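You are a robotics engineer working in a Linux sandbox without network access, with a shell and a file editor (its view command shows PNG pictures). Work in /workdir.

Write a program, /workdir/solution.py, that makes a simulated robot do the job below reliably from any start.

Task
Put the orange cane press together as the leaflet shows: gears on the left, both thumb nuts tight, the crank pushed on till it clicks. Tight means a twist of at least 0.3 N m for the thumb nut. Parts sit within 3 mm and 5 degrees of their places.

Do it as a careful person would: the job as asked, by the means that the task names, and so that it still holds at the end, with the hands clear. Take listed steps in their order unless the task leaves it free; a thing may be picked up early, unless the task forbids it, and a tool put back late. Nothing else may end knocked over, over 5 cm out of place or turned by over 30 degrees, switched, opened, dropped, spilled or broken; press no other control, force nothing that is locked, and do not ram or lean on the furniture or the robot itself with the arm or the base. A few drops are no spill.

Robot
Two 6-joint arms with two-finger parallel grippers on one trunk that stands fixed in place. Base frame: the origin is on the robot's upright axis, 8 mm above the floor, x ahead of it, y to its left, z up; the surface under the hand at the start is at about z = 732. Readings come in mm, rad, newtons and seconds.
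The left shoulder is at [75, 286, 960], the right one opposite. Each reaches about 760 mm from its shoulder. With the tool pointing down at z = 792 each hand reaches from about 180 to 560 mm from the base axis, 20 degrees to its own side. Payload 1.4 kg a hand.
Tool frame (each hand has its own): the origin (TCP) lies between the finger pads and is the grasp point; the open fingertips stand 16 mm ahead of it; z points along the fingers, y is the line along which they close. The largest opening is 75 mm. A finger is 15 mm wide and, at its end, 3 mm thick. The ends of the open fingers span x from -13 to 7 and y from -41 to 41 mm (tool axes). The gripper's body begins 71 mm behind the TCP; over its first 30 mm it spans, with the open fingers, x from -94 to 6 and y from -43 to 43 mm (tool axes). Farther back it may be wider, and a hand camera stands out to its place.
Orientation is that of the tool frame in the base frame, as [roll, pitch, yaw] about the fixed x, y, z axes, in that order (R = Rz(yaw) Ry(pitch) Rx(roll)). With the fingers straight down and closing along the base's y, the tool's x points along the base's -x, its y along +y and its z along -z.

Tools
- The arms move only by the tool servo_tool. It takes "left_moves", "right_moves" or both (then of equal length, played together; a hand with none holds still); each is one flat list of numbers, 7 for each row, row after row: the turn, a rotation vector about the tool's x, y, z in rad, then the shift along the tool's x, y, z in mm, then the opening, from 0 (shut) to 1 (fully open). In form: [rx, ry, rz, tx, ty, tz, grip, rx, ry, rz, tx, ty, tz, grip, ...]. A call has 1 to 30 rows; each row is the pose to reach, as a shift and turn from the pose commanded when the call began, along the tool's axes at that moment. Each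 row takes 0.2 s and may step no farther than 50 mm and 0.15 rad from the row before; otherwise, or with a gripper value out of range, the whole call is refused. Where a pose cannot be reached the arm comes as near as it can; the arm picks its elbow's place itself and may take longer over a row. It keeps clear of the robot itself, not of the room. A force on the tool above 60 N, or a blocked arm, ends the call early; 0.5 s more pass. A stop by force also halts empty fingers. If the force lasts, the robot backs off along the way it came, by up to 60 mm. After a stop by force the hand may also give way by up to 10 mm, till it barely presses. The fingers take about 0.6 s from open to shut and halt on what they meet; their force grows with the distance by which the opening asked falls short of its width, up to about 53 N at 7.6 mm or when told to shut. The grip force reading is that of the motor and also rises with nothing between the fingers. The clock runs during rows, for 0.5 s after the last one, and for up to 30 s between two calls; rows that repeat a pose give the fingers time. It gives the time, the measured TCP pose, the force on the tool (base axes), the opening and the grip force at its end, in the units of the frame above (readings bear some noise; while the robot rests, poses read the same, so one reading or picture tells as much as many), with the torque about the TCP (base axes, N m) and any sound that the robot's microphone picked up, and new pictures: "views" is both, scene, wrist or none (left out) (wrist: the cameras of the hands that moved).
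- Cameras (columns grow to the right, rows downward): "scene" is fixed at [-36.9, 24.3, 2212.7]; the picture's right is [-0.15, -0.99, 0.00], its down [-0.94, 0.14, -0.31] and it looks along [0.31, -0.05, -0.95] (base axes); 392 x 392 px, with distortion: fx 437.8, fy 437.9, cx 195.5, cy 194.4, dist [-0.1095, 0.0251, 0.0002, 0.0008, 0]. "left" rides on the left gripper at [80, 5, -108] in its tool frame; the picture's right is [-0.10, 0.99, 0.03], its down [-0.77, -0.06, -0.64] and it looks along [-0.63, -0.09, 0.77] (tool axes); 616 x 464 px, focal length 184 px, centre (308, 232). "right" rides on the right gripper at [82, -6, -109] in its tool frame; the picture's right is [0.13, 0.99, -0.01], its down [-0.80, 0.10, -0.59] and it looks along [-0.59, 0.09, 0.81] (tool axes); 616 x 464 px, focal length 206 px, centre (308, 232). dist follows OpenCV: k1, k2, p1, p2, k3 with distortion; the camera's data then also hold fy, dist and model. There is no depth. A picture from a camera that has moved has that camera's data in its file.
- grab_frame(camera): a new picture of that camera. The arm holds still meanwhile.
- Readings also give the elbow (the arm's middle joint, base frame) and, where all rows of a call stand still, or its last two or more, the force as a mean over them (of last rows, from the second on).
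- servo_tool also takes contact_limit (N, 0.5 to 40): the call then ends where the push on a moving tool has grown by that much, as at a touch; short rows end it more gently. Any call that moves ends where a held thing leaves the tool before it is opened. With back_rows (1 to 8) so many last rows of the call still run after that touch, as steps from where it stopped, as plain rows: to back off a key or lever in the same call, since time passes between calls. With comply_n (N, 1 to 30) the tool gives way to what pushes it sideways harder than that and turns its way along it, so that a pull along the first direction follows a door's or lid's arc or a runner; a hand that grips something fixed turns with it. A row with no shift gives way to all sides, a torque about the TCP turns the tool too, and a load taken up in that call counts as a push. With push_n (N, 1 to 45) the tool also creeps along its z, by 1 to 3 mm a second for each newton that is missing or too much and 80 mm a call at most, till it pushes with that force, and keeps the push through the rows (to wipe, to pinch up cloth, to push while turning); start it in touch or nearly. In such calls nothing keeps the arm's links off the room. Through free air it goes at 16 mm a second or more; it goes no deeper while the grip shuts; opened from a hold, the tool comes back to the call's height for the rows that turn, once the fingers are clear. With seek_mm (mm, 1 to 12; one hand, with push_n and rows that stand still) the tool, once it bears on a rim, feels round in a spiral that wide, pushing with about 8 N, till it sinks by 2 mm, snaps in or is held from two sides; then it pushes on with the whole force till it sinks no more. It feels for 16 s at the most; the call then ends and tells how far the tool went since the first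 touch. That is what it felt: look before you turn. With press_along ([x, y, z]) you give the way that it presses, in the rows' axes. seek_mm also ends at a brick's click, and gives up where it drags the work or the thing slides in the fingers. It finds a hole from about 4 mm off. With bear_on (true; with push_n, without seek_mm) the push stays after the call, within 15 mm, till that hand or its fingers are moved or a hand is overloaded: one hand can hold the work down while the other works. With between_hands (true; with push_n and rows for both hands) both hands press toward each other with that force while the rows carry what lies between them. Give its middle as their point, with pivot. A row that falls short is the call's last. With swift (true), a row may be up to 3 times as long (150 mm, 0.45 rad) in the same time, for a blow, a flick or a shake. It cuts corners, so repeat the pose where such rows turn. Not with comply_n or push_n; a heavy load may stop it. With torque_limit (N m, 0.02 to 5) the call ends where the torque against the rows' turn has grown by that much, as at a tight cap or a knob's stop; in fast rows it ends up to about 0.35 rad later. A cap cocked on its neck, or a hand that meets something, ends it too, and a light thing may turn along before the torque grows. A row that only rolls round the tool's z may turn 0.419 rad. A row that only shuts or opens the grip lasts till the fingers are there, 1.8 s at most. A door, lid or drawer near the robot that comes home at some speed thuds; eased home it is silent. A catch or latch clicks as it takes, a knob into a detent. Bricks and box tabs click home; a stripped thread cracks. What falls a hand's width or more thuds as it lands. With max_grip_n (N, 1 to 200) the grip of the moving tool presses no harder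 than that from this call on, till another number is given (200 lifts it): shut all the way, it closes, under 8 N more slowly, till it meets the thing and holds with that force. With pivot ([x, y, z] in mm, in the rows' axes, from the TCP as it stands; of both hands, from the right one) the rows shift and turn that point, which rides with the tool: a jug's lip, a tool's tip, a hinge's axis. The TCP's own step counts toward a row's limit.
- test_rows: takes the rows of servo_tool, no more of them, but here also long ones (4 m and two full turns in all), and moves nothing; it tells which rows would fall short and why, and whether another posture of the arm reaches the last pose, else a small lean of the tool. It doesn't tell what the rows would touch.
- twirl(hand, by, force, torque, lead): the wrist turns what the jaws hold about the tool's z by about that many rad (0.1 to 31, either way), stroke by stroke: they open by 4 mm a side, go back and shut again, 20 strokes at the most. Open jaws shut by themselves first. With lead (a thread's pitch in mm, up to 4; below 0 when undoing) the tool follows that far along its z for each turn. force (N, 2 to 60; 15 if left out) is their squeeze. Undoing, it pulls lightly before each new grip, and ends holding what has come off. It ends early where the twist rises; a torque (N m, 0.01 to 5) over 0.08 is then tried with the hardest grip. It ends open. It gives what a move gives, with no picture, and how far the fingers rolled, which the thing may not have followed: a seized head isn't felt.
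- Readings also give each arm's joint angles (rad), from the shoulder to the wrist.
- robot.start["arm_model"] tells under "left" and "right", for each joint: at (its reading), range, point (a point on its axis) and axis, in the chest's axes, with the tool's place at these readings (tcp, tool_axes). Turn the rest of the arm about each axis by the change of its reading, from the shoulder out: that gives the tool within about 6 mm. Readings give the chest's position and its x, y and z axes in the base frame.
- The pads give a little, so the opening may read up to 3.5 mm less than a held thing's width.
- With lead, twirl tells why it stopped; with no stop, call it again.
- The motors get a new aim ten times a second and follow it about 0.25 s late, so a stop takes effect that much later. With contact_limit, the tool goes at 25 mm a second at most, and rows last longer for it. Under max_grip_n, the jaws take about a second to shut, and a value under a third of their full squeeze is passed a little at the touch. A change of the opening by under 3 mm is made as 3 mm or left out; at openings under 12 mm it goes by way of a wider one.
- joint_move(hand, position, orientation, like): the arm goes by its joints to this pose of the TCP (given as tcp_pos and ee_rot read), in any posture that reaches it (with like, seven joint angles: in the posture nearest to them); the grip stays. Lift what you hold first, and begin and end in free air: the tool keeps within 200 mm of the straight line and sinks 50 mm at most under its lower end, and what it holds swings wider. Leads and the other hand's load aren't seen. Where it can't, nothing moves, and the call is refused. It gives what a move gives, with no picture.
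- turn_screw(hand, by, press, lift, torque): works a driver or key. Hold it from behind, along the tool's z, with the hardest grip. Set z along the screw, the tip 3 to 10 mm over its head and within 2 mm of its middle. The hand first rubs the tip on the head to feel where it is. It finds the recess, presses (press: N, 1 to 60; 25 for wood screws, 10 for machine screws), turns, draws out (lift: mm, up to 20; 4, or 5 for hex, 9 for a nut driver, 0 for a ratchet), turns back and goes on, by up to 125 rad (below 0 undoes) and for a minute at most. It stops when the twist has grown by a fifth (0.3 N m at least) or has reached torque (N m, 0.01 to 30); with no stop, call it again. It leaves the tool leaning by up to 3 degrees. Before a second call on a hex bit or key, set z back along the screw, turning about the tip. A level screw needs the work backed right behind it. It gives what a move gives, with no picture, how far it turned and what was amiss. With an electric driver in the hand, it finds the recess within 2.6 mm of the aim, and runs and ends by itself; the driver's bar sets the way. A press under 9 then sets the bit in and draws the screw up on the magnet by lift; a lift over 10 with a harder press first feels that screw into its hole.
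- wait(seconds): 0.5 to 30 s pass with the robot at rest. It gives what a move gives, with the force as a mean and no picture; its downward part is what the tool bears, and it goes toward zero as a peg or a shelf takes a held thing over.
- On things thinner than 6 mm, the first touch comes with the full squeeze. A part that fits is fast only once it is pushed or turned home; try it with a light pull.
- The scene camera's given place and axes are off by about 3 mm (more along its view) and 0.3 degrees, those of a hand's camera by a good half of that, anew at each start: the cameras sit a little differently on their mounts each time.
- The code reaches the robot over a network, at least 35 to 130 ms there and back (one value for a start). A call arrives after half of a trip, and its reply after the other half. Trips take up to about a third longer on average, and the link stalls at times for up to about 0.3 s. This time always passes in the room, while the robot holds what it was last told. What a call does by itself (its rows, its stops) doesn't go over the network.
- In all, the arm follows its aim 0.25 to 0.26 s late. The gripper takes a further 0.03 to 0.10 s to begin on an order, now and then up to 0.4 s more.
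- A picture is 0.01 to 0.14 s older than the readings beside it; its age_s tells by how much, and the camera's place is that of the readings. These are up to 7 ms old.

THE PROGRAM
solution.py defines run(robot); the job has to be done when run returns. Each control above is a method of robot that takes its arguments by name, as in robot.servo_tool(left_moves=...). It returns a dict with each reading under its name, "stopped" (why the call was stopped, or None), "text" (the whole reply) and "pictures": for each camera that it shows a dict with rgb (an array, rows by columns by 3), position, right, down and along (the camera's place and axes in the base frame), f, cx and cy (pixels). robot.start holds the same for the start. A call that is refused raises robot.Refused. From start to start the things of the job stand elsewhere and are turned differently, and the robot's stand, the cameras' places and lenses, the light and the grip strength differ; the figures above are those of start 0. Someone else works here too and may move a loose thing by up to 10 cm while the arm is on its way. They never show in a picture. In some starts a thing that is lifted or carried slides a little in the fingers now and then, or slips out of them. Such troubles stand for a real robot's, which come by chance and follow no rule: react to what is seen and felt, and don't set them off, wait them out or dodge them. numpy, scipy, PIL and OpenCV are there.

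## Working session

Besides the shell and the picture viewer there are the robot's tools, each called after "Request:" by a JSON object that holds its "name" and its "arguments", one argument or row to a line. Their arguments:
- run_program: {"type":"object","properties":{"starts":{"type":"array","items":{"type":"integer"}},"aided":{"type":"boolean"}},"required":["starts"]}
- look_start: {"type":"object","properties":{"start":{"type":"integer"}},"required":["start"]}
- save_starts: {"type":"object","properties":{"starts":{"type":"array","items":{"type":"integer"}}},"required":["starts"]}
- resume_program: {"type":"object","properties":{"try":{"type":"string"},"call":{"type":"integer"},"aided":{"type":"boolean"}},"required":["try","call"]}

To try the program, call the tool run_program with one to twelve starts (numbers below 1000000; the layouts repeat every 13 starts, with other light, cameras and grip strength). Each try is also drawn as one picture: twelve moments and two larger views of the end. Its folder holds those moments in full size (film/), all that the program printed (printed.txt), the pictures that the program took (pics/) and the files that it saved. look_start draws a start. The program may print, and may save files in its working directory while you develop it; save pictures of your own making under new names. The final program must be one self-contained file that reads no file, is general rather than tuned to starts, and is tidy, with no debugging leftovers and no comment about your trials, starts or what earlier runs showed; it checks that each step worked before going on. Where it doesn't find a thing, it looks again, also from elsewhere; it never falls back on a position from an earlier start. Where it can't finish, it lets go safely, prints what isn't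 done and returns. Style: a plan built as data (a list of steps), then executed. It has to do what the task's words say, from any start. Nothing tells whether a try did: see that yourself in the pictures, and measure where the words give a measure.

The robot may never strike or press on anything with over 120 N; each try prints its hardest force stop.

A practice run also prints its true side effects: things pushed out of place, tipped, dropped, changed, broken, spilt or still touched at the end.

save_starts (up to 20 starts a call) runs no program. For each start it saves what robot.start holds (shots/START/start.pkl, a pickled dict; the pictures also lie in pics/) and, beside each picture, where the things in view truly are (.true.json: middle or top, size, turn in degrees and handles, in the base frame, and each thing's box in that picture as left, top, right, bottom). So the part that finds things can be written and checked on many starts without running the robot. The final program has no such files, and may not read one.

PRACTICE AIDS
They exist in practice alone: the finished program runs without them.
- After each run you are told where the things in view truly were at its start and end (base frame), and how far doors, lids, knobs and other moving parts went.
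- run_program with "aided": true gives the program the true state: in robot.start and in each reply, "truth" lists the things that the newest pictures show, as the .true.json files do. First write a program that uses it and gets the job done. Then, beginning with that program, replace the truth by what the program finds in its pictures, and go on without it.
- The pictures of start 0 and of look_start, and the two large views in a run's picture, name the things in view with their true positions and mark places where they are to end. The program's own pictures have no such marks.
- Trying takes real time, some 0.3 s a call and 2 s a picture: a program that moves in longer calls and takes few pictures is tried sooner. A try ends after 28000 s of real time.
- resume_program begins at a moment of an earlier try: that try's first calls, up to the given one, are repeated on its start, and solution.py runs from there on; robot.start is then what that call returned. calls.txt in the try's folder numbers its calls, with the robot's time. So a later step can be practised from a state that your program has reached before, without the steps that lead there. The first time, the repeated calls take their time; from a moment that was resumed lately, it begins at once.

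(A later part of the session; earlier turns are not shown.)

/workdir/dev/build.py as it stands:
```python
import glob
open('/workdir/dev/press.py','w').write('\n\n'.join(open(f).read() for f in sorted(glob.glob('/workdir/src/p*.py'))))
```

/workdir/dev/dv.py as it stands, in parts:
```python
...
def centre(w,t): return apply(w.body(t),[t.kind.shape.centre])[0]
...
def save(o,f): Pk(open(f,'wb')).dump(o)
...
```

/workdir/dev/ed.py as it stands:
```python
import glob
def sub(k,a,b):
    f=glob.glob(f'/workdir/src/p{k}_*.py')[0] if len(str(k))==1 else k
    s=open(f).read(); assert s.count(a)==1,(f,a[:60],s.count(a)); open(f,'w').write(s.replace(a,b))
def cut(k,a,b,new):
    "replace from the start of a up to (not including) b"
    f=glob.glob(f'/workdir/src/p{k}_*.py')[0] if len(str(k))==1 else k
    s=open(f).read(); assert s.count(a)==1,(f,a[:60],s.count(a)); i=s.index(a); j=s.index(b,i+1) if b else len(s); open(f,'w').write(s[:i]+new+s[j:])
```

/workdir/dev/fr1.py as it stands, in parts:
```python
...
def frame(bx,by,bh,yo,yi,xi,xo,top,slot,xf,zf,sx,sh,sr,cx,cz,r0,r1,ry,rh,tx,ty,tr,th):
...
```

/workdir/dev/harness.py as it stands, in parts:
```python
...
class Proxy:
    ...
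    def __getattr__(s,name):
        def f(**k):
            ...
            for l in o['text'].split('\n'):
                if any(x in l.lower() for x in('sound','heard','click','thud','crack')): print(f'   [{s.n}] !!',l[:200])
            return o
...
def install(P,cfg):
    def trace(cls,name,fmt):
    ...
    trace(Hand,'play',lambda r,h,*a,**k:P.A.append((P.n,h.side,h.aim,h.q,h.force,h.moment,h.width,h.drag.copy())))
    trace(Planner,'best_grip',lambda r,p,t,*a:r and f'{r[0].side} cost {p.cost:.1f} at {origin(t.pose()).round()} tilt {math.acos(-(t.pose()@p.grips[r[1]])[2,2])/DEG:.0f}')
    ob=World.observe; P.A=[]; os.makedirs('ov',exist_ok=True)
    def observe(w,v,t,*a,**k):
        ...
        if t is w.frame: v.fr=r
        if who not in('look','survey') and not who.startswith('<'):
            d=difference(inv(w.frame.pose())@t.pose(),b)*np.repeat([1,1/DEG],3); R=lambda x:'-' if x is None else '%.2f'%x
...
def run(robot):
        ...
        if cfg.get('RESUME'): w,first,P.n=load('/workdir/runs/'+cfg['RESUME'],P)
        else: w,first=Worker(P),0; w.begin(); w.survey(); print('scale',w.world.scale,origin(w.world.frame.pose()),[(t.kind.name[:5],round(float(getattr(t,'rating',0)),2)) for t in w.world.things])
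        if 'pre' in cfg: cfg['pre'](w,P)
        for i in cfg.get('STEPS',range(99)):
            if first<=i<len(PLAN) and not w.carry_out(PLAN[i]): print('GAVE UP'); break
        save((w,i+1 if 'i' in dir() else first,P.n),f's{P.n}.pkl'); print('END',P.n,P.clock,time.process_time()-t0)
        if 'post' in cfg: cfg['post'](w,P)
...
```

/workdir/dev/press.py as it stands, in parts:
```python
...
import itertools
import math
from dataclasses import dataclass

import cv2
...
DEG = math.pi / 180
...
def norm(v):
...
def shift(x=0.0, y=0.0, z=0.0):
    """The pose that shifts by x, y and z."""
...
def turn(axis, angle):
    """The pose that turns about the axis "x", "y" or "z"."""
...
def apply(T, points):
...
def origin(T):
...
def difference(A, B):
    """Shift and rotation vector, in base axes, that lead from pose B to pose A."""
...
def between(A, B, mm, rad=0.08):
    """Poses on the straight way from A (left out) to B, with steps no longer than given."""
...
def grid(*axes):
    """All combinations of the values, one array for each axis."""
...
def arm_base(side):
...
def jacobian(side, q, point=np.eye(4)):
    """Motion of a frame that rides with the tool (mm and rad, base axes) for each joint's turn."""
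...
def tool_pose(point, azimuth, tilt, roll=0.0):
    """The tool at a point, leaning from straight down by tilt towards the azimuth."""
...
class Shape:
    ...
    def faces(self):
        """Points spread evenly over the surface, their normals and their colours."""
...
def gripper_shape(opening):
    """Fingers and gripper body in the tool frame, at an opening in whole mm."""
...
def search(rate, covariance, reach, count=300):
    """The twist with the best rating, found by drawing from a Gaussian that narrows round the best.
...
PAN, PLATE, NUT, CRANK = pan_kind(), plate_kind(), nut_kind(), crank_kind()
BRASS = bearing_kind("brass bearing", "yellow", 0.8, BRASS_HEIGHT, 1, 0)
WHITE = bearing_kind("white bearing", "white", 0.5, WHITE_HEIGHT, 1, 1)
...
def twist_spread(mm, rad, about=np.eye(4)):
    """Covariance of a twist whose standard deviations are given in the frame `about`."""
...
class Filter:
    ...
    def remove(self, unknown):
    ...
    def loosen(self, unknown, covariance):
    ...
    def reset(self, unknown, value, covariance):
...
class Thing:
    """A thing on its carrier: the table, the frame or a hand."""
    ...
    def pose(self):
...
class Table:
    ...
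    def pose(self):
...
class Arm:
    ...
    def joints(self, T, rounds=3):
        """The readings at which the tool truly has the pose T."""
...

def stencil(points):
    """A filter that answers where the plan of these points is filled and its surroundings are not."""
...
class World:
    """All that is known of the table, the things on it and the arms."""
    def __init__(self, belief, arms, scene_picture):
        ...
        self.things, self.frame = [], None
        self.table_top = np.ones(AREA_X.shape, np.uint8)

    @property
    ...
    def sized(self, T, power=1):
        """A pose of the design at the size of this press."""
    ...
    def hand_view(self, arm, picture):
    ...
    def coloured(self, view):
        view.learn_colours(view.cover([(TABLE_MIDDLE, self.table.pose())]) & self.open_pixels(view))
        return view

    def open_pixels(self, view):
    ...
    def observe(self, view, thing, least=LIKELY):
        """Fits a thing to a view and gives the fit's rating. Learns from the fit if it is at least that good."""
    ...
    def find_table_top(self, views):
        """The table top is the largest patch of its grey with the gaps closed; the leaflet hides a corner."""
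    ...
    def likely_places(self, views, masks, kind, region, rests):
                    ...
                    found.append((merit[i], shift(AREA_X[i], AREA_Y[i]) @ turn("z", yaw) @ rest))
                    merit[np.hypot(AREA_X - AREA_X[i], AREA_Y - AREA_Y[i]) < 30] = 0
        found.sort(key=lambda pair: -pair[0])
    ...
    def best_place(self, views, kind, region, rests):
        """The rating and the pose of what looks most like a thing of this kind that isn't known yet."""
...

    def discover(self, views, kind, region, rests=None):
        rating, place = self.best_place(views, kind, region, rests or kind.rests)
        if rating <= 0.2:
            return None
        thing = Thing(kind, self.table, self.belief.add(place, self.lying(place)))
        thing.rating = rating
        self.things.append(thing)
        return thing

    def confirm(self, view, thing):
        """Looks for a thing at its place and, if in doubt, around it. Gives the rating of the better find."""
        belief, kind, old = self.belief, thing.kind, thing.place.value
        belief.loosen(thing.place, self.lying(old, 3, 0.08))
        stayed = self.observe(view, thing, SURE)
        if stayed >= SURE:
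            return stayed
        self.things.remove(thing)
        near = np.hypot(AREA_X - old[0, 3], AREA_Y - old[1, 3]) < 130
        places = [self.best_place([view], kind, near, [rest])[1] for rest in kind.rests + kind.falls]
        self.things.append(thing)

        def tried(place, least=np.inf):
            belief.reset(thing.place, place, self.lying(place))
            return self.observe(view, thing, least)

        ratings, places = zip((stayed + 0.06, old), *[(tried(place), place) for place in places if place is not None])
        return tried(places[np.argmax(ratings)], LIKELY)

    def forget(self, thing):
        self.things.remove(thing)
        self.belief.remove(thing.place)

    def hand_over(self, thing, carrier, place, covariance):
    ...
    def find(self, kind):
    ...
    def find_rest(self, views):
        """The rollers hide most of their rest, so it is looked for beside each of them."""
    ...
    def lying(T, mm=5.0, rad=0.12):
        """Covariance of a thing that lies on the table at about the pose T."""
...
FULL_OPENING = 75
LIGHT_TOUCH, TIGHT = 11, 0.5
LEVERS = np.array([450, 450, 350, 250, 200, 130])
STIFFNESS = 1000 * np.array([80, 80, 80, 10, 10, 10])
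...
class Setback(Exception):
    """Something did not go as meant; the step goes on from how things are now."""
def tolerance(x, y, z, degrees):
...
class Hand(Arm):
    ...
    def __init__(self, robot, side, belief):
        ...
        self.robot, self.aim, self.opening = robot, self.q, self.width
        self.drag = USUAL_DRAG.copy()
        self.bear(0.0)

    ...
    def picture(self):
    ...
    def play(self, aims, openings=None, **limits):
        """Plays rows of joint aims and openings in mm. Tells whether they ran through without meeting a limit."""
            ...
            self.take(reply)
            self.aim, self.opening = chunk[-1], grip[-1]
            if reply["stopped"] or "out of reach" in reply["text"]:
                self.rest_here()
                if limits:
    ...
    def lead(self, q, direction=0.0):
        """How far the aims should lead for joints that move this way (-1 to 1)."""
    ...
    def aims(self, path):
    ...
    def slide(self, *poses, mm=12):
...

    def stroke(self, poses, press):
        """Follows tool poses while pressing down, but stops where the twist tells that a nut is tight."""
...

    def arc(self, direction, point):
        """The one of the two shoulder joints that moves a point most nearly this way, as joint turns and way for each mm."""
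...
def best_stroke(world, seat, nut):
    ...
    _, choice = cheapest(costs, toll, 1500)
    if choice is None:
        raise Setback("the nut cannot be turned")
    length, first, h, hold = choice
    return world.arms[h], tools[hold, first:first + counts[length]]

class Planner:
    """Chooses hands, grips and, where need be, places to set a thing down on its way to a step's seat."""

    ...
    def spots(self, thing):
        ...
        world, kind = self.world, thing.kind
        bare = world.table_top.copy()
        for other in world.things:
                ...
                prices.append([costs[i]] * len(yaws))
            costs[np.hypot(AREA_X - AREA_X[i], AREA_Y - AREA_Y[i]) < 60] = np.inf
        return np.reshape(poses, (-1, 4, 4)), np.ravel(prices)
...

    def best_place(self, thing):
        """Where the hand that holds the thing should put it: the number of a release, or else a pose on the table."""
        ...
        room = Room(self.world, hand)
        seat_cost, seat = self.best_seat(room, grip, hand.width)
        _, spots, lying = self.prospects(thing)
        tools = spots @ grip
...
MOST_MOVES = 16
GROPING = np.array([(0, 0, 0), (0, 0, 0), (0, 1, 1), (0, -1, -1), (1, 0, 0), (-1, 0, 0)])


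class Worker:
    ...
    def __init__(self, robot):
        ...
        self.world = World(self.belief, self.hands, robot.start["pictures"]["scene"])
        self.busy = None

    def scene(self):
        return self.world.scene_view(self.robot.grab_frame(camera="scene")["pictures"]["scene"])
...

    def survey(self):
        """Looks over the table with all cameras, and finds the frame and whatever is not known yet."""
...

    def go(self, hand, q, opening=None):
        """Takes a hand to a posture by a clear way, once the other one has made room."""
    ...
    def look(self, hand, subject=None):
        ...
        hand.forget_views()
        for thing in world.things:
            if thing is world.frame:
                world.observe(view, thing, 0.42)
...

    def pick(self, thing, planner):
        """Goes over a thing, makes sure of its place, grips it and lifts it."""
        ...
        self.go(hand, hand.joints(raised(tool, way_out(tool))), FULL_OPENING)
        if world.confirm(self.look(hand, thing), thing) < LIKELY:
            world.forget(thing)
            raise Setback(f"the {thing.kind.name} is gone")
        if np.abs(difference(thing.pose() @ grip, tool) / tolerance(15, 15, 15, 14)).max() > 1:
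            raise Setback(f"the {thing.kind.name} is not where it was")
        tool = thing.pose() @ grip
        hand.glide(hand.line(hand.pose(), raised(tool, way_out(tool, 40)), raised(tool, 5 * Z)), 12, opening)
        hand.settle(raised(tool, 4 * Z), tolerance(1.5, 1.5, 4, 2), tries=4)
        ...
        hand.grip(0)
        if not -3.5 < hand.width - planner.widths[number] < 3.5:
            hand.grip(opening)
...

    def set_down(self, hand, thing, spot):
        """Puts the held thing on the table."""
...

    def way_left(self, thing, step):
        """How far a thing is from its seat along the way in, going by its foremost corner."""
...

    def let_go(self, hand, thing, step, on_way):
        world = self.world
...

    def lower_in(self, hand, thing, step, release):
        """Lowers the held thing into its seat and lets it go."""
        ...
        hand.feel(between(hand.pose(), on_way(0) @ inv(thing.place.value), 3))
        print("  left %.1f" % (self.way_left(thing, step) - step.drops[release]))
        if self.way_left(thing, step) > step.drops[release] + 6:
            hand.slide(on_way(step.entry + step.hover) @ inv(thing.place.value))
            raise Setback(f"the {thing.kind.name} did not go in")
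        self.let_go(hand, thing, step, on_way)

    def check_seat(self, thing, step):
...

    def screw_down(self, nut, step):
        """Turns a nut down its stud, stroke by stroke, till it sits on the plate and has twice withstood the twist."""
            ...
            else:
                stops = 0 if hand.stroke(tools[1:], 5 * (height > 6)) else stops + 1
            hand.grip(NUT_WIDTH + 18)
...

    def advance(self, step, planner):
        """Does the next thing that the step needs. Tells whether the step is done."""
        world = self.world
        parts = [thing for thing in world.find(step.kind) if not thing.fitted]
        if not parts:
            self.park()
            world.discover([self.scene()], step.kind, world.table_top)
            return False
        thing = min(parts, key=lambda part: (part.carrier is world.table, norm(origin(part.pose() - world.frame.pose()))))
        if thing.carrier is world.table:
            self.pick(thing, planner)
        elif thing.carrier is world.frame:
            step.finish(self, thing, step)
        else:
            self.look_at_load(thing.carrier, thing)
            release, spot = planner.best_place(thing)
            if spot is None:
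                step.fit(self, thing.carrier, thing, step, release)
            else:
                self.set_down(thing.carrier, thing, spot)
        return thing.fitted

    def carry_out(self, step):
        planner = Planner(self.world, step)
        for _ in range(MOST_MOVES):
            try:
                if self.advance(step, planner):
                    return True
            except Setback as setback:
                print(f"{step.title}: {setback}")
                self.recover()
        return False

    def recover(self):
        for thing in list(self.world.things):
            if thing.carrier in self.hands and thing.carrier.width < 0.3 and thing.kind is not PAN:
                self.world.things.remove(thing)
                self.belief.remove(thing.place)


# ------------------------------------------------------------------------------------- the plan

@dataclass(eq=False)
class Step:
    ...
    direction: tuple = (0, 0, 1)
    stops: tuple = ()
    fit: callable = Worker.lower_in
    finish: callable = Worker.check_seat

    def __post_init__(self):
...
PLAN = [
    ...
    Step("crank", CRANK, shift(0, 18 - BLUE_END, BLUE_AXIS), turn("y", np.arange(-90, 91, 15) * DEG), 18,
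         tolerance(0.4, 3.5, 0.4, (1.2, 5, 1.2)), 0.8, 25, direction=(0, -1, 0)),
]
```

```bash
cd /workdir/dev && ./lg 020 | grep -E 'grip 0|weigh' | head -20; python3 - <<'E'
from ed import *
# ---- hand
cut(7,'    def stroke(self, poses, press):','    def arc(self','''    def rub(self, poses, press, **limits):
        """Follows tool poses while the fingertips press down."""
        path = self.joints(np.vstack([poses, poses[-1:]]))
        return self.play(self.aims(path) + [self.bend(q, -press * Z, shift(z=PAD)) for q in path], **limits)

    def push(self, force, point):
        """Exerts a force, and no torque, at a point that rides with the tool."""
        way = np.linalg.solve(jacobian(self.side, self.q, point), np.r_[force, 0, 0, 0])
        bend = self.bend(self.q, force, point)
        self.play([self.q + self.lead(self.q, np.tanh(600 * way)) + bend / max(1, np.abs(bend).max() / MOST_BEND)] * 3)

''')
sub(7,'LIGHT_TOUCH, TIGHT = 11, 0.5\n','LIGHT_TOUCH = 11\nMOST_BEND = 0.475\n')
sub(7,'''            self.aim, self.opening = chunk[-1], grip[-1]
''','''            self.aim, self.opening = chunk[-1], grip[-1]
            self.clicks += bool(re.search("heard.*(snap|click)", reply["text"]))
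''')
sub(7,'        self.drag = USUAL_DRAG.copy()\n','        self.drag, self.clicks = USUAL_DRAG.copy(), 0\n')
sub(1,'import math\n','import math\nimport re\n')
sub(9,'hand.stroke(tools[1:], 5 * (height > 6))','hand.rub(tools[1:], 5 * (height > 6), torque_limit=TIGHT)')
# ---- planner
sub(8,'''class Planner:
''','''def best_pull(world, thing):
    """The hand, the tool pose with its shut fingertips on the thing, and the way by which to drag the thing nearer."""
    body, shape = world.body(thing), thing.kind.shape
    rooms = [Room(world, hand, thing) for hand in world.arms]
    middle = apply(body, [shape.centre])[0]
    points = apply(body, shape.faces[0][shape.faces[1] @ body[2, :3] > 0.7])
    which, tilt, roll = grid(np.arange(len(points)), np.arange(20, 70, 8) * DEG, np.arange(-90, 91, 45) * DEG)
    tools, ways, costs = [], [], []
    for room in rooms:
        bearing = math.atan2(*(middle - arm_base(room.hand.side))[1::-1])
        aside, length = grid(np.arange(-60, 61, 15) * DEG, (40, 60, 80))
        pulls = -length[:, None] * turn("z", bearing + aside)[:, :3, 0]
        clear = [min(room.clearance([(thing.kind.bulk, raised(body, pull * part))])[0] for part in (0.5, 1)) for pull in pulls]
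        gains = length * np.cos(aside) + 3 * np.array(clear)
        tools.append(tool_pose(points[which].T, bearing, tilt, roll) @ shift(z=-2 * PAD))
        ways.append(pulls[gains.argmax()])
        costs.append(room.strain(tools[-1], 40 * Z) + 6 * (norm(points[which] - middle) / shape.radius)**2 - gains.max() / 20)

    def toll(h, i):
        if gap(gripper_shape(0), raised(tools[h][i], 7 * Z), shape, body) < 2:
            return np.inf
        return rooms[h].crowding(tools[h][i], ways[h], 0)

    _, choice = cheapest(np.array(costs), toll, 600)
    if choice is None:
        raise Setback(f"the {thing.kind.name} is out of reach")
    return world.arms[choice[0]], tools[choice[0]][choice[1]], ways[choice[0]]


class Planner:
''')
sub(8,'    def best_place(self, thing):','    def best_place(self, thing, may_fit=True):')
sub(8,'seat_cost, seat = self.best_seat(room, grip, hand.width)\n','seat_cost, seat = self.best_seat(room, grip, hand.width) if may_fit else (np.inf, None)\n')
# ---- world
cut(6,'    def discover(self','    def forget(self','''    def discover(self, views, kind, region, rests=None):
        rating, place = self.best_place(views, kind, region, rests or kind.rests)
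        if rating <= 0.2:
            return None
        self.things.append(Thing(kind, self.table, self.belief.add(place, self.lying(place))))
        return self.things[-1]

    def locate(self, view, thing, places, covariance):
        """Fits a thing to the view at each of these places and keeps the best one; the first is favoured."""
        def tried(place, least=np.inf):
            self.belief.reset(thing.place, place, covariance(place))
            return self.observe(view, thing, least)

        ratings = [tried(place) + 0.06 * (k == 0) for k, place in enumerate(places)]
        return tried(places[np.argmax(ratings) if max(ratings) >= LIKELY else 0], LIKELY)

    def confirm(self, view, thing):
        """Looks for a thing at its place and, if in doubt, around it. Gives the rating of the better find."""
        kind, old = thing.kind, thing.place.value
        self.belief.loosen(thing.place, self.lying(old, 3, 0.08))
        rating = self.observe(view, thing, SURE)
        if rating >= SURE:
            return rating
        self.things.remove(thing)
        places = [self.best_place([view], kind, around(old, 130), [rest])[1] for rest in kind.rests + kind.falls]
        self.things.append(thing)
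        return self.locate(view, thing, [old] + [place for place in places if place is not None], self.lying)

    def loose_things(self):
        return [thing for thing in self.things if thing.kind.grips and thing.carrier is self.table]

''')
sub(6,'def stencil(points):','''def around(T, radius):
    return np.hypot(AREA_X - T[0, 3], AREA_Y - T[1, 3]) < radius


def stencil(points):''')
sub(6,'        self.table_top = np.ones(AREA_X.shape, np.uint8)\n','        self.table_top, self.trust = np.ones(AREA_X.shape, np.uint8), np.ones(AREA_X.shape)\n')
sub(6,'merit[np.hypot(AREA_X - AREA_X[i], AREA_Y - AREA_Y[i]) < 30] = 0','merit[around(shift(AREA_X[i], AREA_Y[i]), 30)] = 0')
sub(8,'costs[np.hypot(AREA_X - AREA_X[i], AREA_Y - AREA_Y[i]) < 60] = np.inf','costs[around(shift(AREA_X[i], AREA_Y[i]), 60)] = np.inf')
# ---- worker
sub(9,'GROPING = np.array([(0, 0, 0), (0, 0, 0), (0, 1, 1), (0, -1, -1), (1, 0, 0), (-1, 0, 0)])\n','''TIGHT = 0.5
GROPING = np.array([0.6 * math.sqrt(k) * turn("z", 2.4 * k)[:2, 0] for k in range(24)])
''')
cut(9,'    def survey(self):','    def go(self','''    def look_around(self):
        """Views of the whole table from all cameras, each time from slightly other places."""
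        self.park()
        views, change = [self.scene()], (0, 10, -10)[self.surveys % 3] * np.array([1, 0, -1, 0])
        self.surveys += 1
        for hand in self.hands:
            for place in SURVEY + change:
                hand.glide([stance(hand.side, *place)], opening=FULL_OPENING)
                views.insert(1, self.world.hand_view(hand, hand.picture()))
            hand.glide([stance(hand.side, *place) for place in (SURVEY[2], SURVEY[1], PARKED)])
        return views

    def survey(self, extra=()):
        """Finds the frame, and the parts that are not known yet or no longer where they were."""
        world, views = self.world, self.look_around()

        def rating(thing):
            return max(world.observe(view, thing) for view in views) if thing else UNSEEN

        untouched = world.frame is None
        if untouched:
            world.frame = world.discover(views[:1] if self.surveys == 1 else views, FRAME, (np.abs(AREA_X - 480) < 230) & (np.abs(AREA_Y) < 350))
            if rating(world.frame) < LIKELY:
                world.things, world.frame = [], None
                raise Setback("the frame is not seen")
            world.find_table_top(views)
        else:
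            for thing in [thing for thing in [world.frame] + world.loose_things() if rating(thing) < LIKELY and thing.kind.grips]:
                world.forget(thing)
        wanted = ON_THE_TABLE + extra
        for kind in wanted:
            if len(world.find(kind)) < wanted.count(kind):
                thing = world.discover(views, kind, world.table_top * world.trust, kind.rests + kind.falls * (not untouched))
                if thing and rating(thing) < (SURE if kind in extra else UNSEEN):
                    world.forget(thing)
            if kind is BLUE and untouched:
                world.find_rest(views)

''')
sub(9,'        self.busy = None\n\n    def scene','        self.busy, self.surveys = None, 0\n\n    def scene')
cut(9,'        for thing in world.things:\n            if thing is world.frame:','        return view\n','''        world.observe(view, world.frame, 0.42)
        for thing in world.loose_things():
            if thing is not subject and norm(origin(thing.pose() - view.pose())) < 330:
                self.belief.loosen(thing.place, world.lying(thing.place.value, 0.7, 0.02))
                world.observe(view, thing, 0.5)
''')
sub(9,'''        if choice is None:
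            raise Setback(f"the {thing.kind.name} cannot be gripped")
''','''        if choice is None:
            return self.draw_nearer(thing)
''')
sub(9,'''        if world.confirm(self.look(hand, thing), thing) < LIKELY:
            world.forget(thing)
            raise Setback(f"the {thing.kind.name} is gone")
        if np.abs(difference(thing.pose() @ grip, tool) / tolerance(15, 15, 15, 14)).max() > 1:
            raise Setback(f"the {thing.kind.name} is not where it was")
        tool = thing.pose() @ grip
''','''        tool = self.make_sure(hand, thing, tool)
''')
sub(9,'''    def pick(self, thing, planner):''','''    def make_sure(self, hand, thing, tool):
        """Looks whether a thing is still at its place. Gives a tool pose at the thing, set right by that look."""
        world, grip = self.world, inv(thing.pose()) @ tool
        if world.confirm(self.look(hand, thing), thing) < LIKELY:
            world.trust[around(thing.pose(), 30)] *= 0.6
            world.forget(thing)
            raise Setback(f"the {thing.kind.name} is gone")
        if np.abs(difference(thing.pose() @ grip, tool) / tolerance(15, 15, 15, 14)).max() > 1:
            raise Setback(f"the {thing.kind.name} is not where it was")
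        return thing.pose() @ grip

    def draw_nearer(self, thing):
        """Drags a thing that cannot be gripped where it lies."""
        hand, tool, way = best_pull(self.world, thing)
        self.go(hand, hand.joints(raised(tool, 40 * Z)), 0)
        tool = self.make_sure(hand, thing, tool)
        hand.feel(between(hand.pose(), tool, 4))
        hand.rub(np.vstack([[tool] * 3, between(tool, raised(tool, way), 5)]), 5)
        hand.slide(raised(tool, way + 50 * Z))
        place = raised(thing.place.value, way)
        self.belief.reset(thing.place, place, self.world.lying(place, 10, 0.2))
        self.world.confirm(self.look(hand, thing), thing)

    def pick(self, thing, planner):''')
cut(9,'    def set_down(self','    def way_left(self','''    def set_down(self, hand, thing, spot, seen=True):
        """Puts the held thing on the table, by touch alone if it is not seen how it is held."""
        world = self.world
        self.go(hand, hand.joints(raised(spot, 45 * Z) @ inv(thing.place.value)))
        if seen:
            self.look_at_load(hand, thing)
            hand.feel(between(hand.pose(), raised(spot, 10 * Z) @ inv(thing.place.value), 4))
            if hand.settle(raised(spot, 7 * Z), tolerance(4, 4, 4, 1.5), thing.place.value, tries=3) > 2.5:
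                world.trust[around(spot, 30)] *= 0.9
                hand.slide(raised(hand.pose(), 30 * Z))
                raise Setback("something lies in the way")
        hand.feel(between(hand.pose(), spot @ inv(thing.place.value), 2))
        place = inv(world.table.pose()) @ spot
        place = shift(*(origin(thing.pose()) - origin(spot))[:2]) @ place
        hand.release(20)
        world.hand_over(thing, world.table, place, world.lying(place, 3, 0.08))
        hand.slide(raised(hand.pose(), way_out(hand.pose())))

    def enter(self, hand, thing, step, release):
        """Brings the held thing into the mouth of its seat; if it meets the rim, tries a little aside.

        Gives its poses on the way in, by the way that is left.
        """
        world, mouth = self.world, step.entry

        def on_way(left, aside=0.0):
            way = max(left - step.drops[release], 0) * step.direction + aside
            return world.frame.pose() @ world.sized(raised(step.releases[release], way))

        self.go(hand, hand.joints(on_way(step.entry + step.hover) @ inv(thing.place.value)))
        self.look_at_load(hand, thing)
        for aside in step.play * GROPING[:step.tries] @ [X, np.cross(X, step.direction)]:
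            hand.drag = (hand.drag + USUAL_DRAG) / 2
            hand.slide(*(on_way(mouth + spare, aside) @ inv(thing.place.value) for spare in (12, 9)))
            axes = world.frame.pose()[:3, :3]
            turns, tangent = hand.arc(axes @ step.direction, thing.place.value)
            axes += np.outer(tangent - axes @ step.direction, step.direction)
            for _ in range(3):
                self.look_at_load(hand, thing)
                before = thing.pose()
                miss = hand.settle(raised(on_way(mouth, aside), 7 * tangent), step.aim, thing.place.value, axes)
                if miss < 1 and norm(origin(thing.pose() - before)) < 6:
                    break
            hand.swing(turns * (step.entry - step.probe - self.way_left(thing, step)))
            depth = step.entry - self.way_left(thing, step)
            if depth > step.probe / 2:
                return on_way
            mouth = step.entry - np.clip(depth - 1.5, -2.5, 2.5)
        hand.slide(on_way(step.entry + step.hover) @ inv(thing.place.value))
        raise Setback(f"the {thing.kind.name} did not find its way in")

''')
cut(9,'    def let_go(self','    def lower_in(self','''    def let_go(self, hand, thing, step, way):
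        hand.release(12)
        self.world.hand_over(thing, self.world.frame, self.world.sized(step.seat), twist_spread(1.5, 0.03))
        hand.slide(raised(hand.pose(), way))

''')
sub(9,'''        print("  left %.1f" % (self.way_left(thing, step) - step.drops[release]))
''','')
cut(9,'        self.let_go(hand, thing, step, on_way)\n','    def screw_down','''        self.let_go(hand, thing, step, origin(on_way(step.entry + step.hover) - thing.pose()))

    def push_on(self, hand, thing, step, release):
        """Slides the held crank onto its shaft, pushes ever harder till it clicks, and tries it with a light pull."""
        on_way, clicks = self.enter(hand, thing, step, release), hand.clicks
        inwards, hub = -self.world.frame.pose()[:3, :3] @ step.direction, thing.place.value
        for force, (x, z) in zip(range(3, 60, 3), np.vstack([0 * GROPING[:6], 6 * GROPING])):
            if hand.clicks == clicks and (force < 10 or self.way_left(thing, step) < 6):
                hand.push(force * inwards, hub @ shift(x, 0, z))
        for force in (10, 4, 0, -3, -4):
            hand.push(force * inwards, hub)
        if hand.clicks == clicks or self.way_left(thing, step) > 11:
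            hand.feel(between(hand.pose(), on_way(step.entry + step.hover) @ inv(hub), 4))
            if self.way_left(thing, step) > step.entry:
                raise Setback(f"the {thing.kind.name} did not click")
        for force in (1.5, 0):
            hand.push(force * inwards, hub)
        thing.fitted = True
        self.let_go(hand, thing, step, -50 * hand.pose()[:3, 2])

    def check_seat(self, thing, step):
        """Looks whether a thing has come to its seat. If it hangs on the way there, it is taken out again."""
        world, seat = self.world, self.world.sized(step.seat)
        places = raised(seat, np.arange(0, step.entry, 7)[:, None] * step.direction)
        for hand in sorted(self.hands, key=lambda hand: hand is not self.busy):
            view = self.look_at(thing, hand)
            if world.observe(view, thing, SURE) >= SURE or world.locate(view, thing, places, lambda _: twist_spread((1.5, 1.5, 3), 0.04)) >= LIKELY:
                break
        else:
            self.survey((thing.kind,))
            if len(world.find(thing.kind)) > ON_THE_TABLE.count(thing.kind):
                world.forget(thing)
                raise Setback(f"the {thing.kind.name} has fallen out")
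        thing.fitted = True

''')
cut(9,'    def advance(self','\n# ------------------------------------------------------------------------------------- the plan','''    def advance(self, step, planner):
        """Does the next thing that the step needs. Tells whether the step is done."""
        world = self.world
        parts = [thing for thing in world.find(step.kind) if not thing.fitted]
        if not parts:
            raise Setback(f"no {step.kind.name} is seen")
        thing = min(parts, key=lambda part: (part.carrier is world.table, norm(origin(part.pose() - world.frame.pose()))))
        if thing.carrier is world.table:
            self.pick(thing, planner)
        elif thing.carrier is world.frame:
            step.finish(self, thing, step)
        else:
            try:
                self.look_at_load(thing.carrier, thing)
            except Setback:
                self.put_away(thing, planner)
                raise
            release, spot = planner.best_place(thing)
            if spot is None:
                step.fit(self, thing.carrier, thing, step, release)
            else:
                self.set_down(thing.carrier, thing, spot)
        return thing.fitted

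    def put_away(self, thing, planner):
        if thing.carrier.width > EMPTY:
            self.set_down(thing.carrier, thing, planner.best_place(thing, may_fit=False)[1], seen=False)

    def held_things(self):
        return [thing for thing in self.world.things if thing.carrier in self.hands]

    def take_stock(self, kind):
        """Notes what has slipped from the fingers, and looks for the parts of a kind if one is missing."""
        for thing in self.held_things():
            if thing.carrier.width <= EMPTY:
                thing.carrier.release(12)
                self.world.forget(thing)
        if len(self.world.find(kind)) < ON_THE_TABLE.count(kind):
            self.survey()

    def carry_out(self, step):
        planner = None
        for _ in range(MOST_MOVES):
            try:
                self.take_stock(step.kind)
                planner = planner or Planner(self.world, step)
                if self.advance(step, planner):
                    return True
            except (Setback, self.robot.Refused) as setback:
                print(f"{step.title}: {setback}")
        for thing in self.held_things():
            with contextlib.suppress(Setback, self.robot.Refused):
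                self.put_away(thing, planner)
        return False

''')
sub(9,'TIGHT = 0.5\n','TIGHT, EMPTY = 0.5, 0.3\n')
sub(9,'    stops: tuple = ()\n','    stops: tuple = ()\n    probe: float = 8\n    tries: int = 8\n')
sub(9,'0.8, 25, direction=(0, -1, 0)),\n]\n','''1.0, 25, direction=(0, -1, 0), probe=15, tries=24, fit=Worker.push_on),
]


def run(robot):
    worker = Worker(robot)
    with contextlib.suppress(Setback, robot.Refused):
        worker.begin()
    undone = list(itertools.dropwhile(worker.carry_out, PLAN))
    with contextlib.suppress(Setback, robot.Refused):
        worker.park()
    print("Not done: " + ", ".join(step.title for step in undone) if undone else "The press is put together.")
''')
sub(8,'bare = world.table_top.copy()','bare = world.table_top & (world.trust == 1)')
E
grep -n "weight=" ../src/p4*
```

```text
 [34-35] grip 0 -> 2.3
 [38-38] weigh 1.53 +-0.38 F[0 -1 0]
 [58-59] grip 0 -> 23.8
 [62-62] weigh 0.97 +-0.32 F[2 3 -1]
 [83-84] grip 0 -> 23.8
 [87-87] weigh 0.97 +-0.23 F[2 0 0]
 [108-109] grip 0 -> 41.7
 [112-112] weigh 4.50 +-0.44 F[-1 0 -3]
 [131-132] grip 0 -> 23.8
 [135-135] weigh 0.54 +-0.24 F[-1 -2 -2]
 [157-158] grip 0 -> 23.8
 [161-161] weigh 0.51 +-0.24 F[-2 1 -1]
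 [173-174] grip 0 -> 23.8
 [177-177] weigh 0.51 +-0.24 F[-3 -1 -1]
 [192-193] grip 0 -> 41.7
 [196-196] weigh 5.14 +-0.93 F[0 0 -4]
 [216-217] grip 0 -> 23.8
 [220-220] weigh 0.41 +-0.19 F[-1 1 -1]
 [236-237] grip 0 -> 23.8
 [240-240] weigh 0.44 +-0.20 F[-3 0 -1]
51:                dark_shape(6, box(20, 12.5, (0, height))), falls=tuple(falls), weight=weight)
59:                (shift(z=REST_AXIS),), (shift(z=23.5),), weight=4.0, balance=(0, 6, 0))
65:    return Kind("juice pan", pan_shape(), holds, weight=1.4)
70:    return Kind("top plate", plate_shape(), holds + grips((0, 0, 20.5), ALONG_Y, 43, cost=1.0), weight=2.0)
81:    return Kind("crank", crank_shape(), holds, None, 2 * math.pi, rests, weight=1.5, balance=(0, -28, -36))
```

```bash
cd /workdir/dev && python3 - <<'E'
from ed import *
sub(9,'TIGHT, EMPTY = 0.5, 0.3','TIGHT, EMPTY = 0.5, 0.9')
sub(9,'if not -3.5 < hand.width - planner.widths[number] < 3.5:','if hand.width <= EMPTY or abs(hand.width - planner.widths[number]) > 3.5:')
sub(4,'weight=4.0,','weight=4.8,'); sub(4,'weight=1.4)','weight=1.6)'); sub(4,'"yellow", 0.8,','"yellow", 1.0,')
H='/workdir/dev/harness.py'
sub(H,"cost {p.cost:.1f} ","")
sub(H,"    ob=World.observe;","""    trace(Hand,'push',lambda r,h,f,p:f'{norm(f):.0f} F{h.force.round()}')
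    wl=Worker.way_left
    def way_left(w,t,s):
        r=wl(w,t,s); f=sys._getframe(1)
        if f.f_code.co_name=='enter' and P.L[-1][0]!=getattr(P,'swung',0)-99 and getattr(P,'swung',0)==P.n: print(f'  depth {s.entry-r:.1f}',t.carrier.force)
        elif f.f_code.co_name in('lower_in','push_on'): print(f'  left {r:.1f}')
        return r
    Worker.way_left=way_left
    trace(Hand,'swing',lambda r,h,t:setattr(P,'swung',P.n))
    def fc(r,w,t,s):
        W=w.world; m=[x for x in P.truth or () if t.kind.name in x['name']]; x=m and min(m,key=lambda x:norm(centre(W,t)-x['centre']))
        return f"off {(difference(t.place.value,W.sized(s.seat))*np.repeat([1,1/DEG],3)).round(1)} "+(f"truth {x['centre']} {x['yaw']} {x['tilt']}" if x else '')
    for s in PLAN:
        if s.finish is Worker.check_seat: s.finish=lambda w,t,s:w.check_seat(t,s)
    trace(Worker,'check_seat',fc)
    trace(Worker,'survey',lambda r,w,*a:f'scale {w.world.scale:.3f} {origin(w.world.frame.pose()).round()} '+' '.join(t.kind.name[:5]+str(origin(t.pose()).round().astype(int)[:2]) for t in w.world.loose_things()))
    ob=World.observe;""")
sub(H,"if who not in('look','survey')","if who not in('look','survey') and not (who=='tried' and a[0]==np.inf)")
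cut(H,"        else: w,first=Worker(P),0","        if 'pre' in cfg","        else: w,first=Worker(P),0; w.begin()\n")
sub(H,"        save((w,i+1 if","        if 'STEPS' not in cfg: w.park()\n        save((w,i+1 if")
sub(H,"if any(x in l.lower() for x in('sound','heard','click','thud','crack'))","if any(x in l.lower() for x in('sound','heard','click','thud','crack')) or l.startswith('stopped') and 'grew' not in l and 'touch' not in l")
E
python3 build.py; echo > cfg.py; python3 -c "import harness"; cat > sm.py <<'E'
import sys,glob,re
for d in sorted(x for a in sys.argv[1:] for x in glob.glob(f'/workdir/runs/{a}*')):
    print('==',d.split('/')[-1],'L',int(d.split('start')[-1])%13); cur=None; line=''
    for l in open(d+'/log.txt'):
        l=re.sub(' +',' ',l.rstrip()).replace('[ ','[').replace(' ]',']'); m=re.match(r'\[(\d+)\] (.*) t=',l)
        if m:
            if m[2]!=cur: print(line) if line else 0; cur=m[2]; line=f'{m[1]} {cur}:'
        elif 'best_grip' in l: line+=' '+l.split()[2][0].upper()+l.split()[-1]
        elif l.startswith(' depth'): line+=' d%.0f'%float(l.split()[1])
        elif '!!' in l: line+=' '+l.replace('!! ','').strip()[:70]
        elif 'check_seat off' in l: line+=' '+l.split('check_seat ')[1].replace('.0','')
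        elif 'check_seat' in l: line+=' r'+l.split()[2]
        elif re.search(r'\] push \d\d',l): line+=' p'+l.split()[2]
        elif ' survey ' in l: line+=' SURVEY' if cur else l[:48]+' n=%d'%(l.count('[')-2)
        elif not l.startswith(' ') or 'Error' in l: line+=' <'+l.split(': ',1)[-1][:70]+'>'
    print(line)
E
```

```text
(no output)
```

Request:
{"name": "run_program", "arguments": {
  "starts": [131,132,136,142],
  "aided": true
}}

```text
start 131: the program ran to its end; ended at 100 s after 42 calls; force stops 0; side effects: cp pan is still touched; picture: runs/031_start131/film.png
truly, at the start (base frame, mm): juice pan middle [687.0, -39.0, 761.0], turned 59.0 degrees; brass bearing middle [438.0, -263.0, 760.0], turned 131.0 degrees; brass bearing middle [354.0, -107.0, 760.0], turned 117.0 degrees; white bearing middle [315.0, -192.0, 772.0], turned -103.0 degrees; white bearing middle [444.0, 3.0, 772.0], turned 156.0 degrees; black bearing middle [418.0, 110.0, 766.0], turned 58.0 degrees; black bearing middle [520.0, 134.0, 766.0], turned 23.0 degrees; green gear roller middle [510.0, -335.0, 783.0], turned -98.0 degrees; blue gear roller middle [585.0, -341.0, 783.0], turned -116.0 degrees; top plate middle [377.0, -363.0, 764.0], turned -143.0 degrees; thumb nut middle [426.0, 183.0, 758.0], turned 3.0 degrees; thumb nut middle [585.0, 121.0, 758.0], turned 59.0 degrees; press crank middle [326.0, 65.0, 761.0], turned 160.0 degrees; roller rest middle [547.0, -338.0, 759.0], turned -84.0 degrees; press leaflet middle [838.0, -381.0, 882.0], turned -70.0 degrees
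truly, at the end (base frame, mm): juice pan middle [461.0, -146.0, 939.0], turned 94.0 degrees; brass bearing middle [438.0, -263.0, 760.0], turned 131.0 degrees; brass bearing middle [354.0, -107.0, 760.0], turned 117.0 degrees; white bearing middle [315.0, -192.0, 772.0], turned -103.0 degrees; white bearing middle [444.0, 3.0, 772.0], turned 156.0 degrees; black bearing middle [418.0, 110.0, 766.0], turned 58.0 degrees; black bearing middle [520.0, 134.0, 766.0], turned 23.0 degrees; green gear roller middle [510.0, -335.0, 783.0], turned -98.0 degrees; blue gear roller middle [585.0, -341.0, 783.0], turned -116.0 degrees; top plate middle [377.0, -363.0, 764.0], turned -143.0 degrees; thumb nut middle [426.0, 183.0, 758.0], turned 3.0 degrees; thumb nut middle [585.0, 121.0, 758.0], turned 59.0 degrees; press crank middle [326.0, 65.0, 761.0], turned 160.0 degrees; roller rest middle [547.0, -338.0, 759.0], turned -84.0 degrees

start 132: the program ran to its end; ended at 98 s after 42 calls; force stops 0; side effects: cp pan is still touched; picture: runs/031_start132/film.png
truly, at the start (base frame, mm): juice pan middle [382.0, -407.0, 744.0], turned -108.0 degrees; brass bearing middle [415.0, -296.0, 743.0], turned 163.0 degrees; brass bearing middle [495.0, 137.0, 743.0], turned 4.0 degrees; white bearing middle [374.0, 272.0, 756.0], turned -101.0 degrees; white bearing middle [528.0, 73.0, 756.0], turned -174.0 degrees; black bearing middle [348.0, -71.0, 749.0], turned -141.0 degrees; black bearing middle [564.0, 244.0, 749.0], turned 117.0 degrees; green gear roller middle [534.0, -355.0, 765.0], turned -161.0 degrees; blue gear roller middle [605.0, -374.0, 765.0], turned -160.0 degrees; top plate middle [672.0, -69.0, 747.0], turned 17.0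 degrees; thumb nut middle [403.0, -140.0, 741.0], turned 49.0 degrees; thumb nut middle [392.0, 197.0, 741.0], turned -55.0 degrees; press crank middle [383.0, 66.0, 744.0], turned 33.0 degrees
truly, at the end (base frame, mm): juice pan middle [481.0, -150.0, 925.0], turned -96.0 degrees; brass bearing middle [415.0, -296.0, 743.0], turned 163.0 degrees; brass bearing middle [495.0, 137.0, 743.0], turned 4.0 degrees; white bearing middle [374.0, 272.0, 756.0], turned -101.0 degrees; white bearing middle [528.0, 73.0, 756.0], turned -174.0 degrees; black bearing middle [348.0, -71.0, 749.0], turned -141.0 degrees; black bearing middle [564.0, 244.0, 749.0], turned 117.0 degrees; green gear roller middle [534.0, -355.0, 765.0], turned -161.0 degrees; blue gear roller middle [605.0, -374.0, 765.0], turned -160.0 degrees; top plate middle [672.0, -69.0, 747.0], turned 17.0 degrees; thumb nut middle [403.0, -140.0, 741.0], turned 49.0 degrees; thumb nut middle [392.0, 197.0, 741.0], turned -55.0 degrees; press crank middle [383.0, 66.0, 744.0], turned 33.0 degrees; roller rest middle [569.0, -364.0, 740.0], turned -95.0 degrees

start 136: the program ran to its end; ended at 98 s after 41 calls; force stops 0; side effects: cp pan is still touched; picture: runs/031_start136/film.png
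truly, at the start (base frame, mm): juice pan middle [328.0, -7.0, 761.0], turned 1.0 degrees; brass bearing middle [438.0, -123.0, 760.0], turned 162.0 degrees; brass bearing middle [215.0, 49.0, 760.0], turned 63.0 degrees; white bearing middle [459.0, 190.0, 773.0], turned -150.0 degrees; white bearing middle [535.0, 99.0, 773.0], turned -27.0 degrees; black bearing middle [483.0, -219.0, 766.0], turned 139.0 degrees; black bearing middle [386.0, 227.0, 766.0], turned -26.0 degrees; green gear roller middle [672.0, -203.0, 784.0], turned -48.0 degrees; blue gear roller middle [733.0, -167.0, 784.0], turned -50.0 degrees; top plate middle [607.0, 241.0, 764.0], turned 101.0 degrees; thumb nut middle [237.0, 156.0, 758.0], turned -132.0 degrees; thumb nut middle [345.0, 326.0, 758.0], turned 88.0 degrees; press crank middle [579.0, -331.0, 761.0], turned -119.0 degrees; roller rest middle [702.0, -185.0, 758.0], turned -49.0 degrees
truly, at the end (base frame, mm): juice pan middle [502.0, -50.0, 942.0], turned 131.0 degrees; brass bearing middle [438.0, -123.0, 760.0], turned 162.0 degrees; brass bearing middle [215.0, 49.0, 760.0], turned 63.0 degrees; white bearing middle [459.0, 190.0, 773.0], turned -150.0 degrees; white bearing middle [535.0, 99.0, 773.0], turned -27.0 degrees; black bearing middle [483.0, -219.0, 766.0], turned 139.0 degrees; black bearing middle [386.0, 227.0, 766.0], turned -26.0 degrees; green gear roller middle [672.0, -203.0, 784.0], turned -48.0 degrees; blue gear roller middle [733.0, -167.0, 784.0], turned -50.0 degrees; top plate middle [607.0, 241.0, 764.0], turned 101.0 degrees; thumb nut middle [237.0, 156.0, 758.0], turned -132.0 degrees; thumb nut middle [345.0, 326.0, 758.0], turned 88.0 degrees; press crank middle [579.0, -331.0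, 761.0], turned -119.0 degrees; roller rest middle [702.0, -185.0, 758.0], turned -49.0 degrees

start 142: the program ran to its end; ended at 96 s after 41 calls; force stops 0; side effects: cp pan is still touched; picture: runs/031_start142/film.png
truly, at the start (base frame, mm): juice pan middle [290.0, -346.0, 743.0], turned 78.0 degrees; brass bearing middle [306.0, -183.0, 742.0], turned 15.0 degrees; brass bearing middle [491.0, 55.0, 742.0], turned 93.0 degrees; white bearing middle [314.0, 219.0, 754.0], turned -26.0 degrees; white bearing middle [540.0, -80.0, 754.0], turned 25.0 degrees; black bearing middle [448.0, 204.0, 748.0], turned 130.0 degrees; black bearing middle [393.0, 249.0, 748.0], turned 15.0 degrees; green gear roller middle [530.0, -293.0, 764.0], turned -93.0 degrees; blue gear roller middle [600.0, -310.0, 764.0], turned -97.0 degrees; top plate middle [709.0, -6.0, 746.0], turned 166.0 degrees; thumb nut middle [320.0, -47.0, 739.0], turned -32.0 degrees; thumb nut middle [534.0, 302.0, 739.0], turned 135.0 degrees; press crank middle [351.0, 99.0, 743.0], turned -165.0 degrees
truly, at the end (base frame, mm): juice pan middle [425.0, -102.0, 926.0], turned -93.0 degrees; brass bearing middle [306.0, -183.0, 742.0], turned 15.0 degrees; brass bearing middle [491.0, 55.0, 742.0], turned 93.0 degrees; white bearing middle [314.0, 219.0, 754.0], turned -26.0 degrees; white bearing middle [540.0, -80.0, 754.0], turned 25.0 degrees; black bearing middle [448.0, 204.0, 748.0], turned 130.0 degrees; black bearing middle [393.0, 249.0, 748.0], turned 15.0 degrees; green gear roller middle [530.0, -293.0, 764.0], turned -93.0 degrees; blue gear roller middle [600.0, -310.0, 764.0], turned -97.0 degrees; top plate middle [709.0, -6.0,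 746.0], turned 166.0 degrees; thumb nut middle [320.0, -47.0, 739.0], turned -32.0 degrees; thumb nut middle [534.0, 302.0, 739.0], turned 135.0 degrees; press crank middle [351.0, 99.0, 743.0], turned -165.0 degrees; roller rest middle [565.0, -301.0, 739.0], turned -93.0 degrees
```

```bash
cd /workdir/dev && python3 sm.py 031
```

```text
== 031_start131 L 1
 [6-27] survey scale 0.959 [475. -140. 743.] thu n=13
27 juice pan: R50 <Traceback (most recent call last):> <unsupported operand type(s) for -: 'function' and 'int'>
== 031_start132 L 2
 [8-29] survey scale 1.031 [494. -153. 727.] thu n=13
29 juice pan: R0 <Traceback (most recent call last):> <unsupported operand type(s) for -: 'function' and 'int'>
== 031_start136 L 6
 [6-27] survey scale 1.025 [509. -35. 740.] thum n=13
27 juice pan: R0 <Traceback (most recent call last):> <unsupported operand type(s) for -: 'function' and 'int'>
== 031_start142 L 12
 [8-29] survey scale 1.019 [433. -106. 733.] thu n=13
29 juice pan: R0 <Traceback (most recent call last):> <unsupported operand type(s) for -: 'function' and 'int'>
```

```bash
cd /workdir/dev && python3 - <<'E'
from ed import *
H='/workdir/dev/harness.py'
sub(H,"P.L[-1][0]!=getattr(P,'swung',0)-99 and getattr(P,'swung',0)==P.n","P.swung==P.n")
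sub(H,"s.k=0;","s.k=0; s.swung=0;")
E
```

```text
(no output)
```

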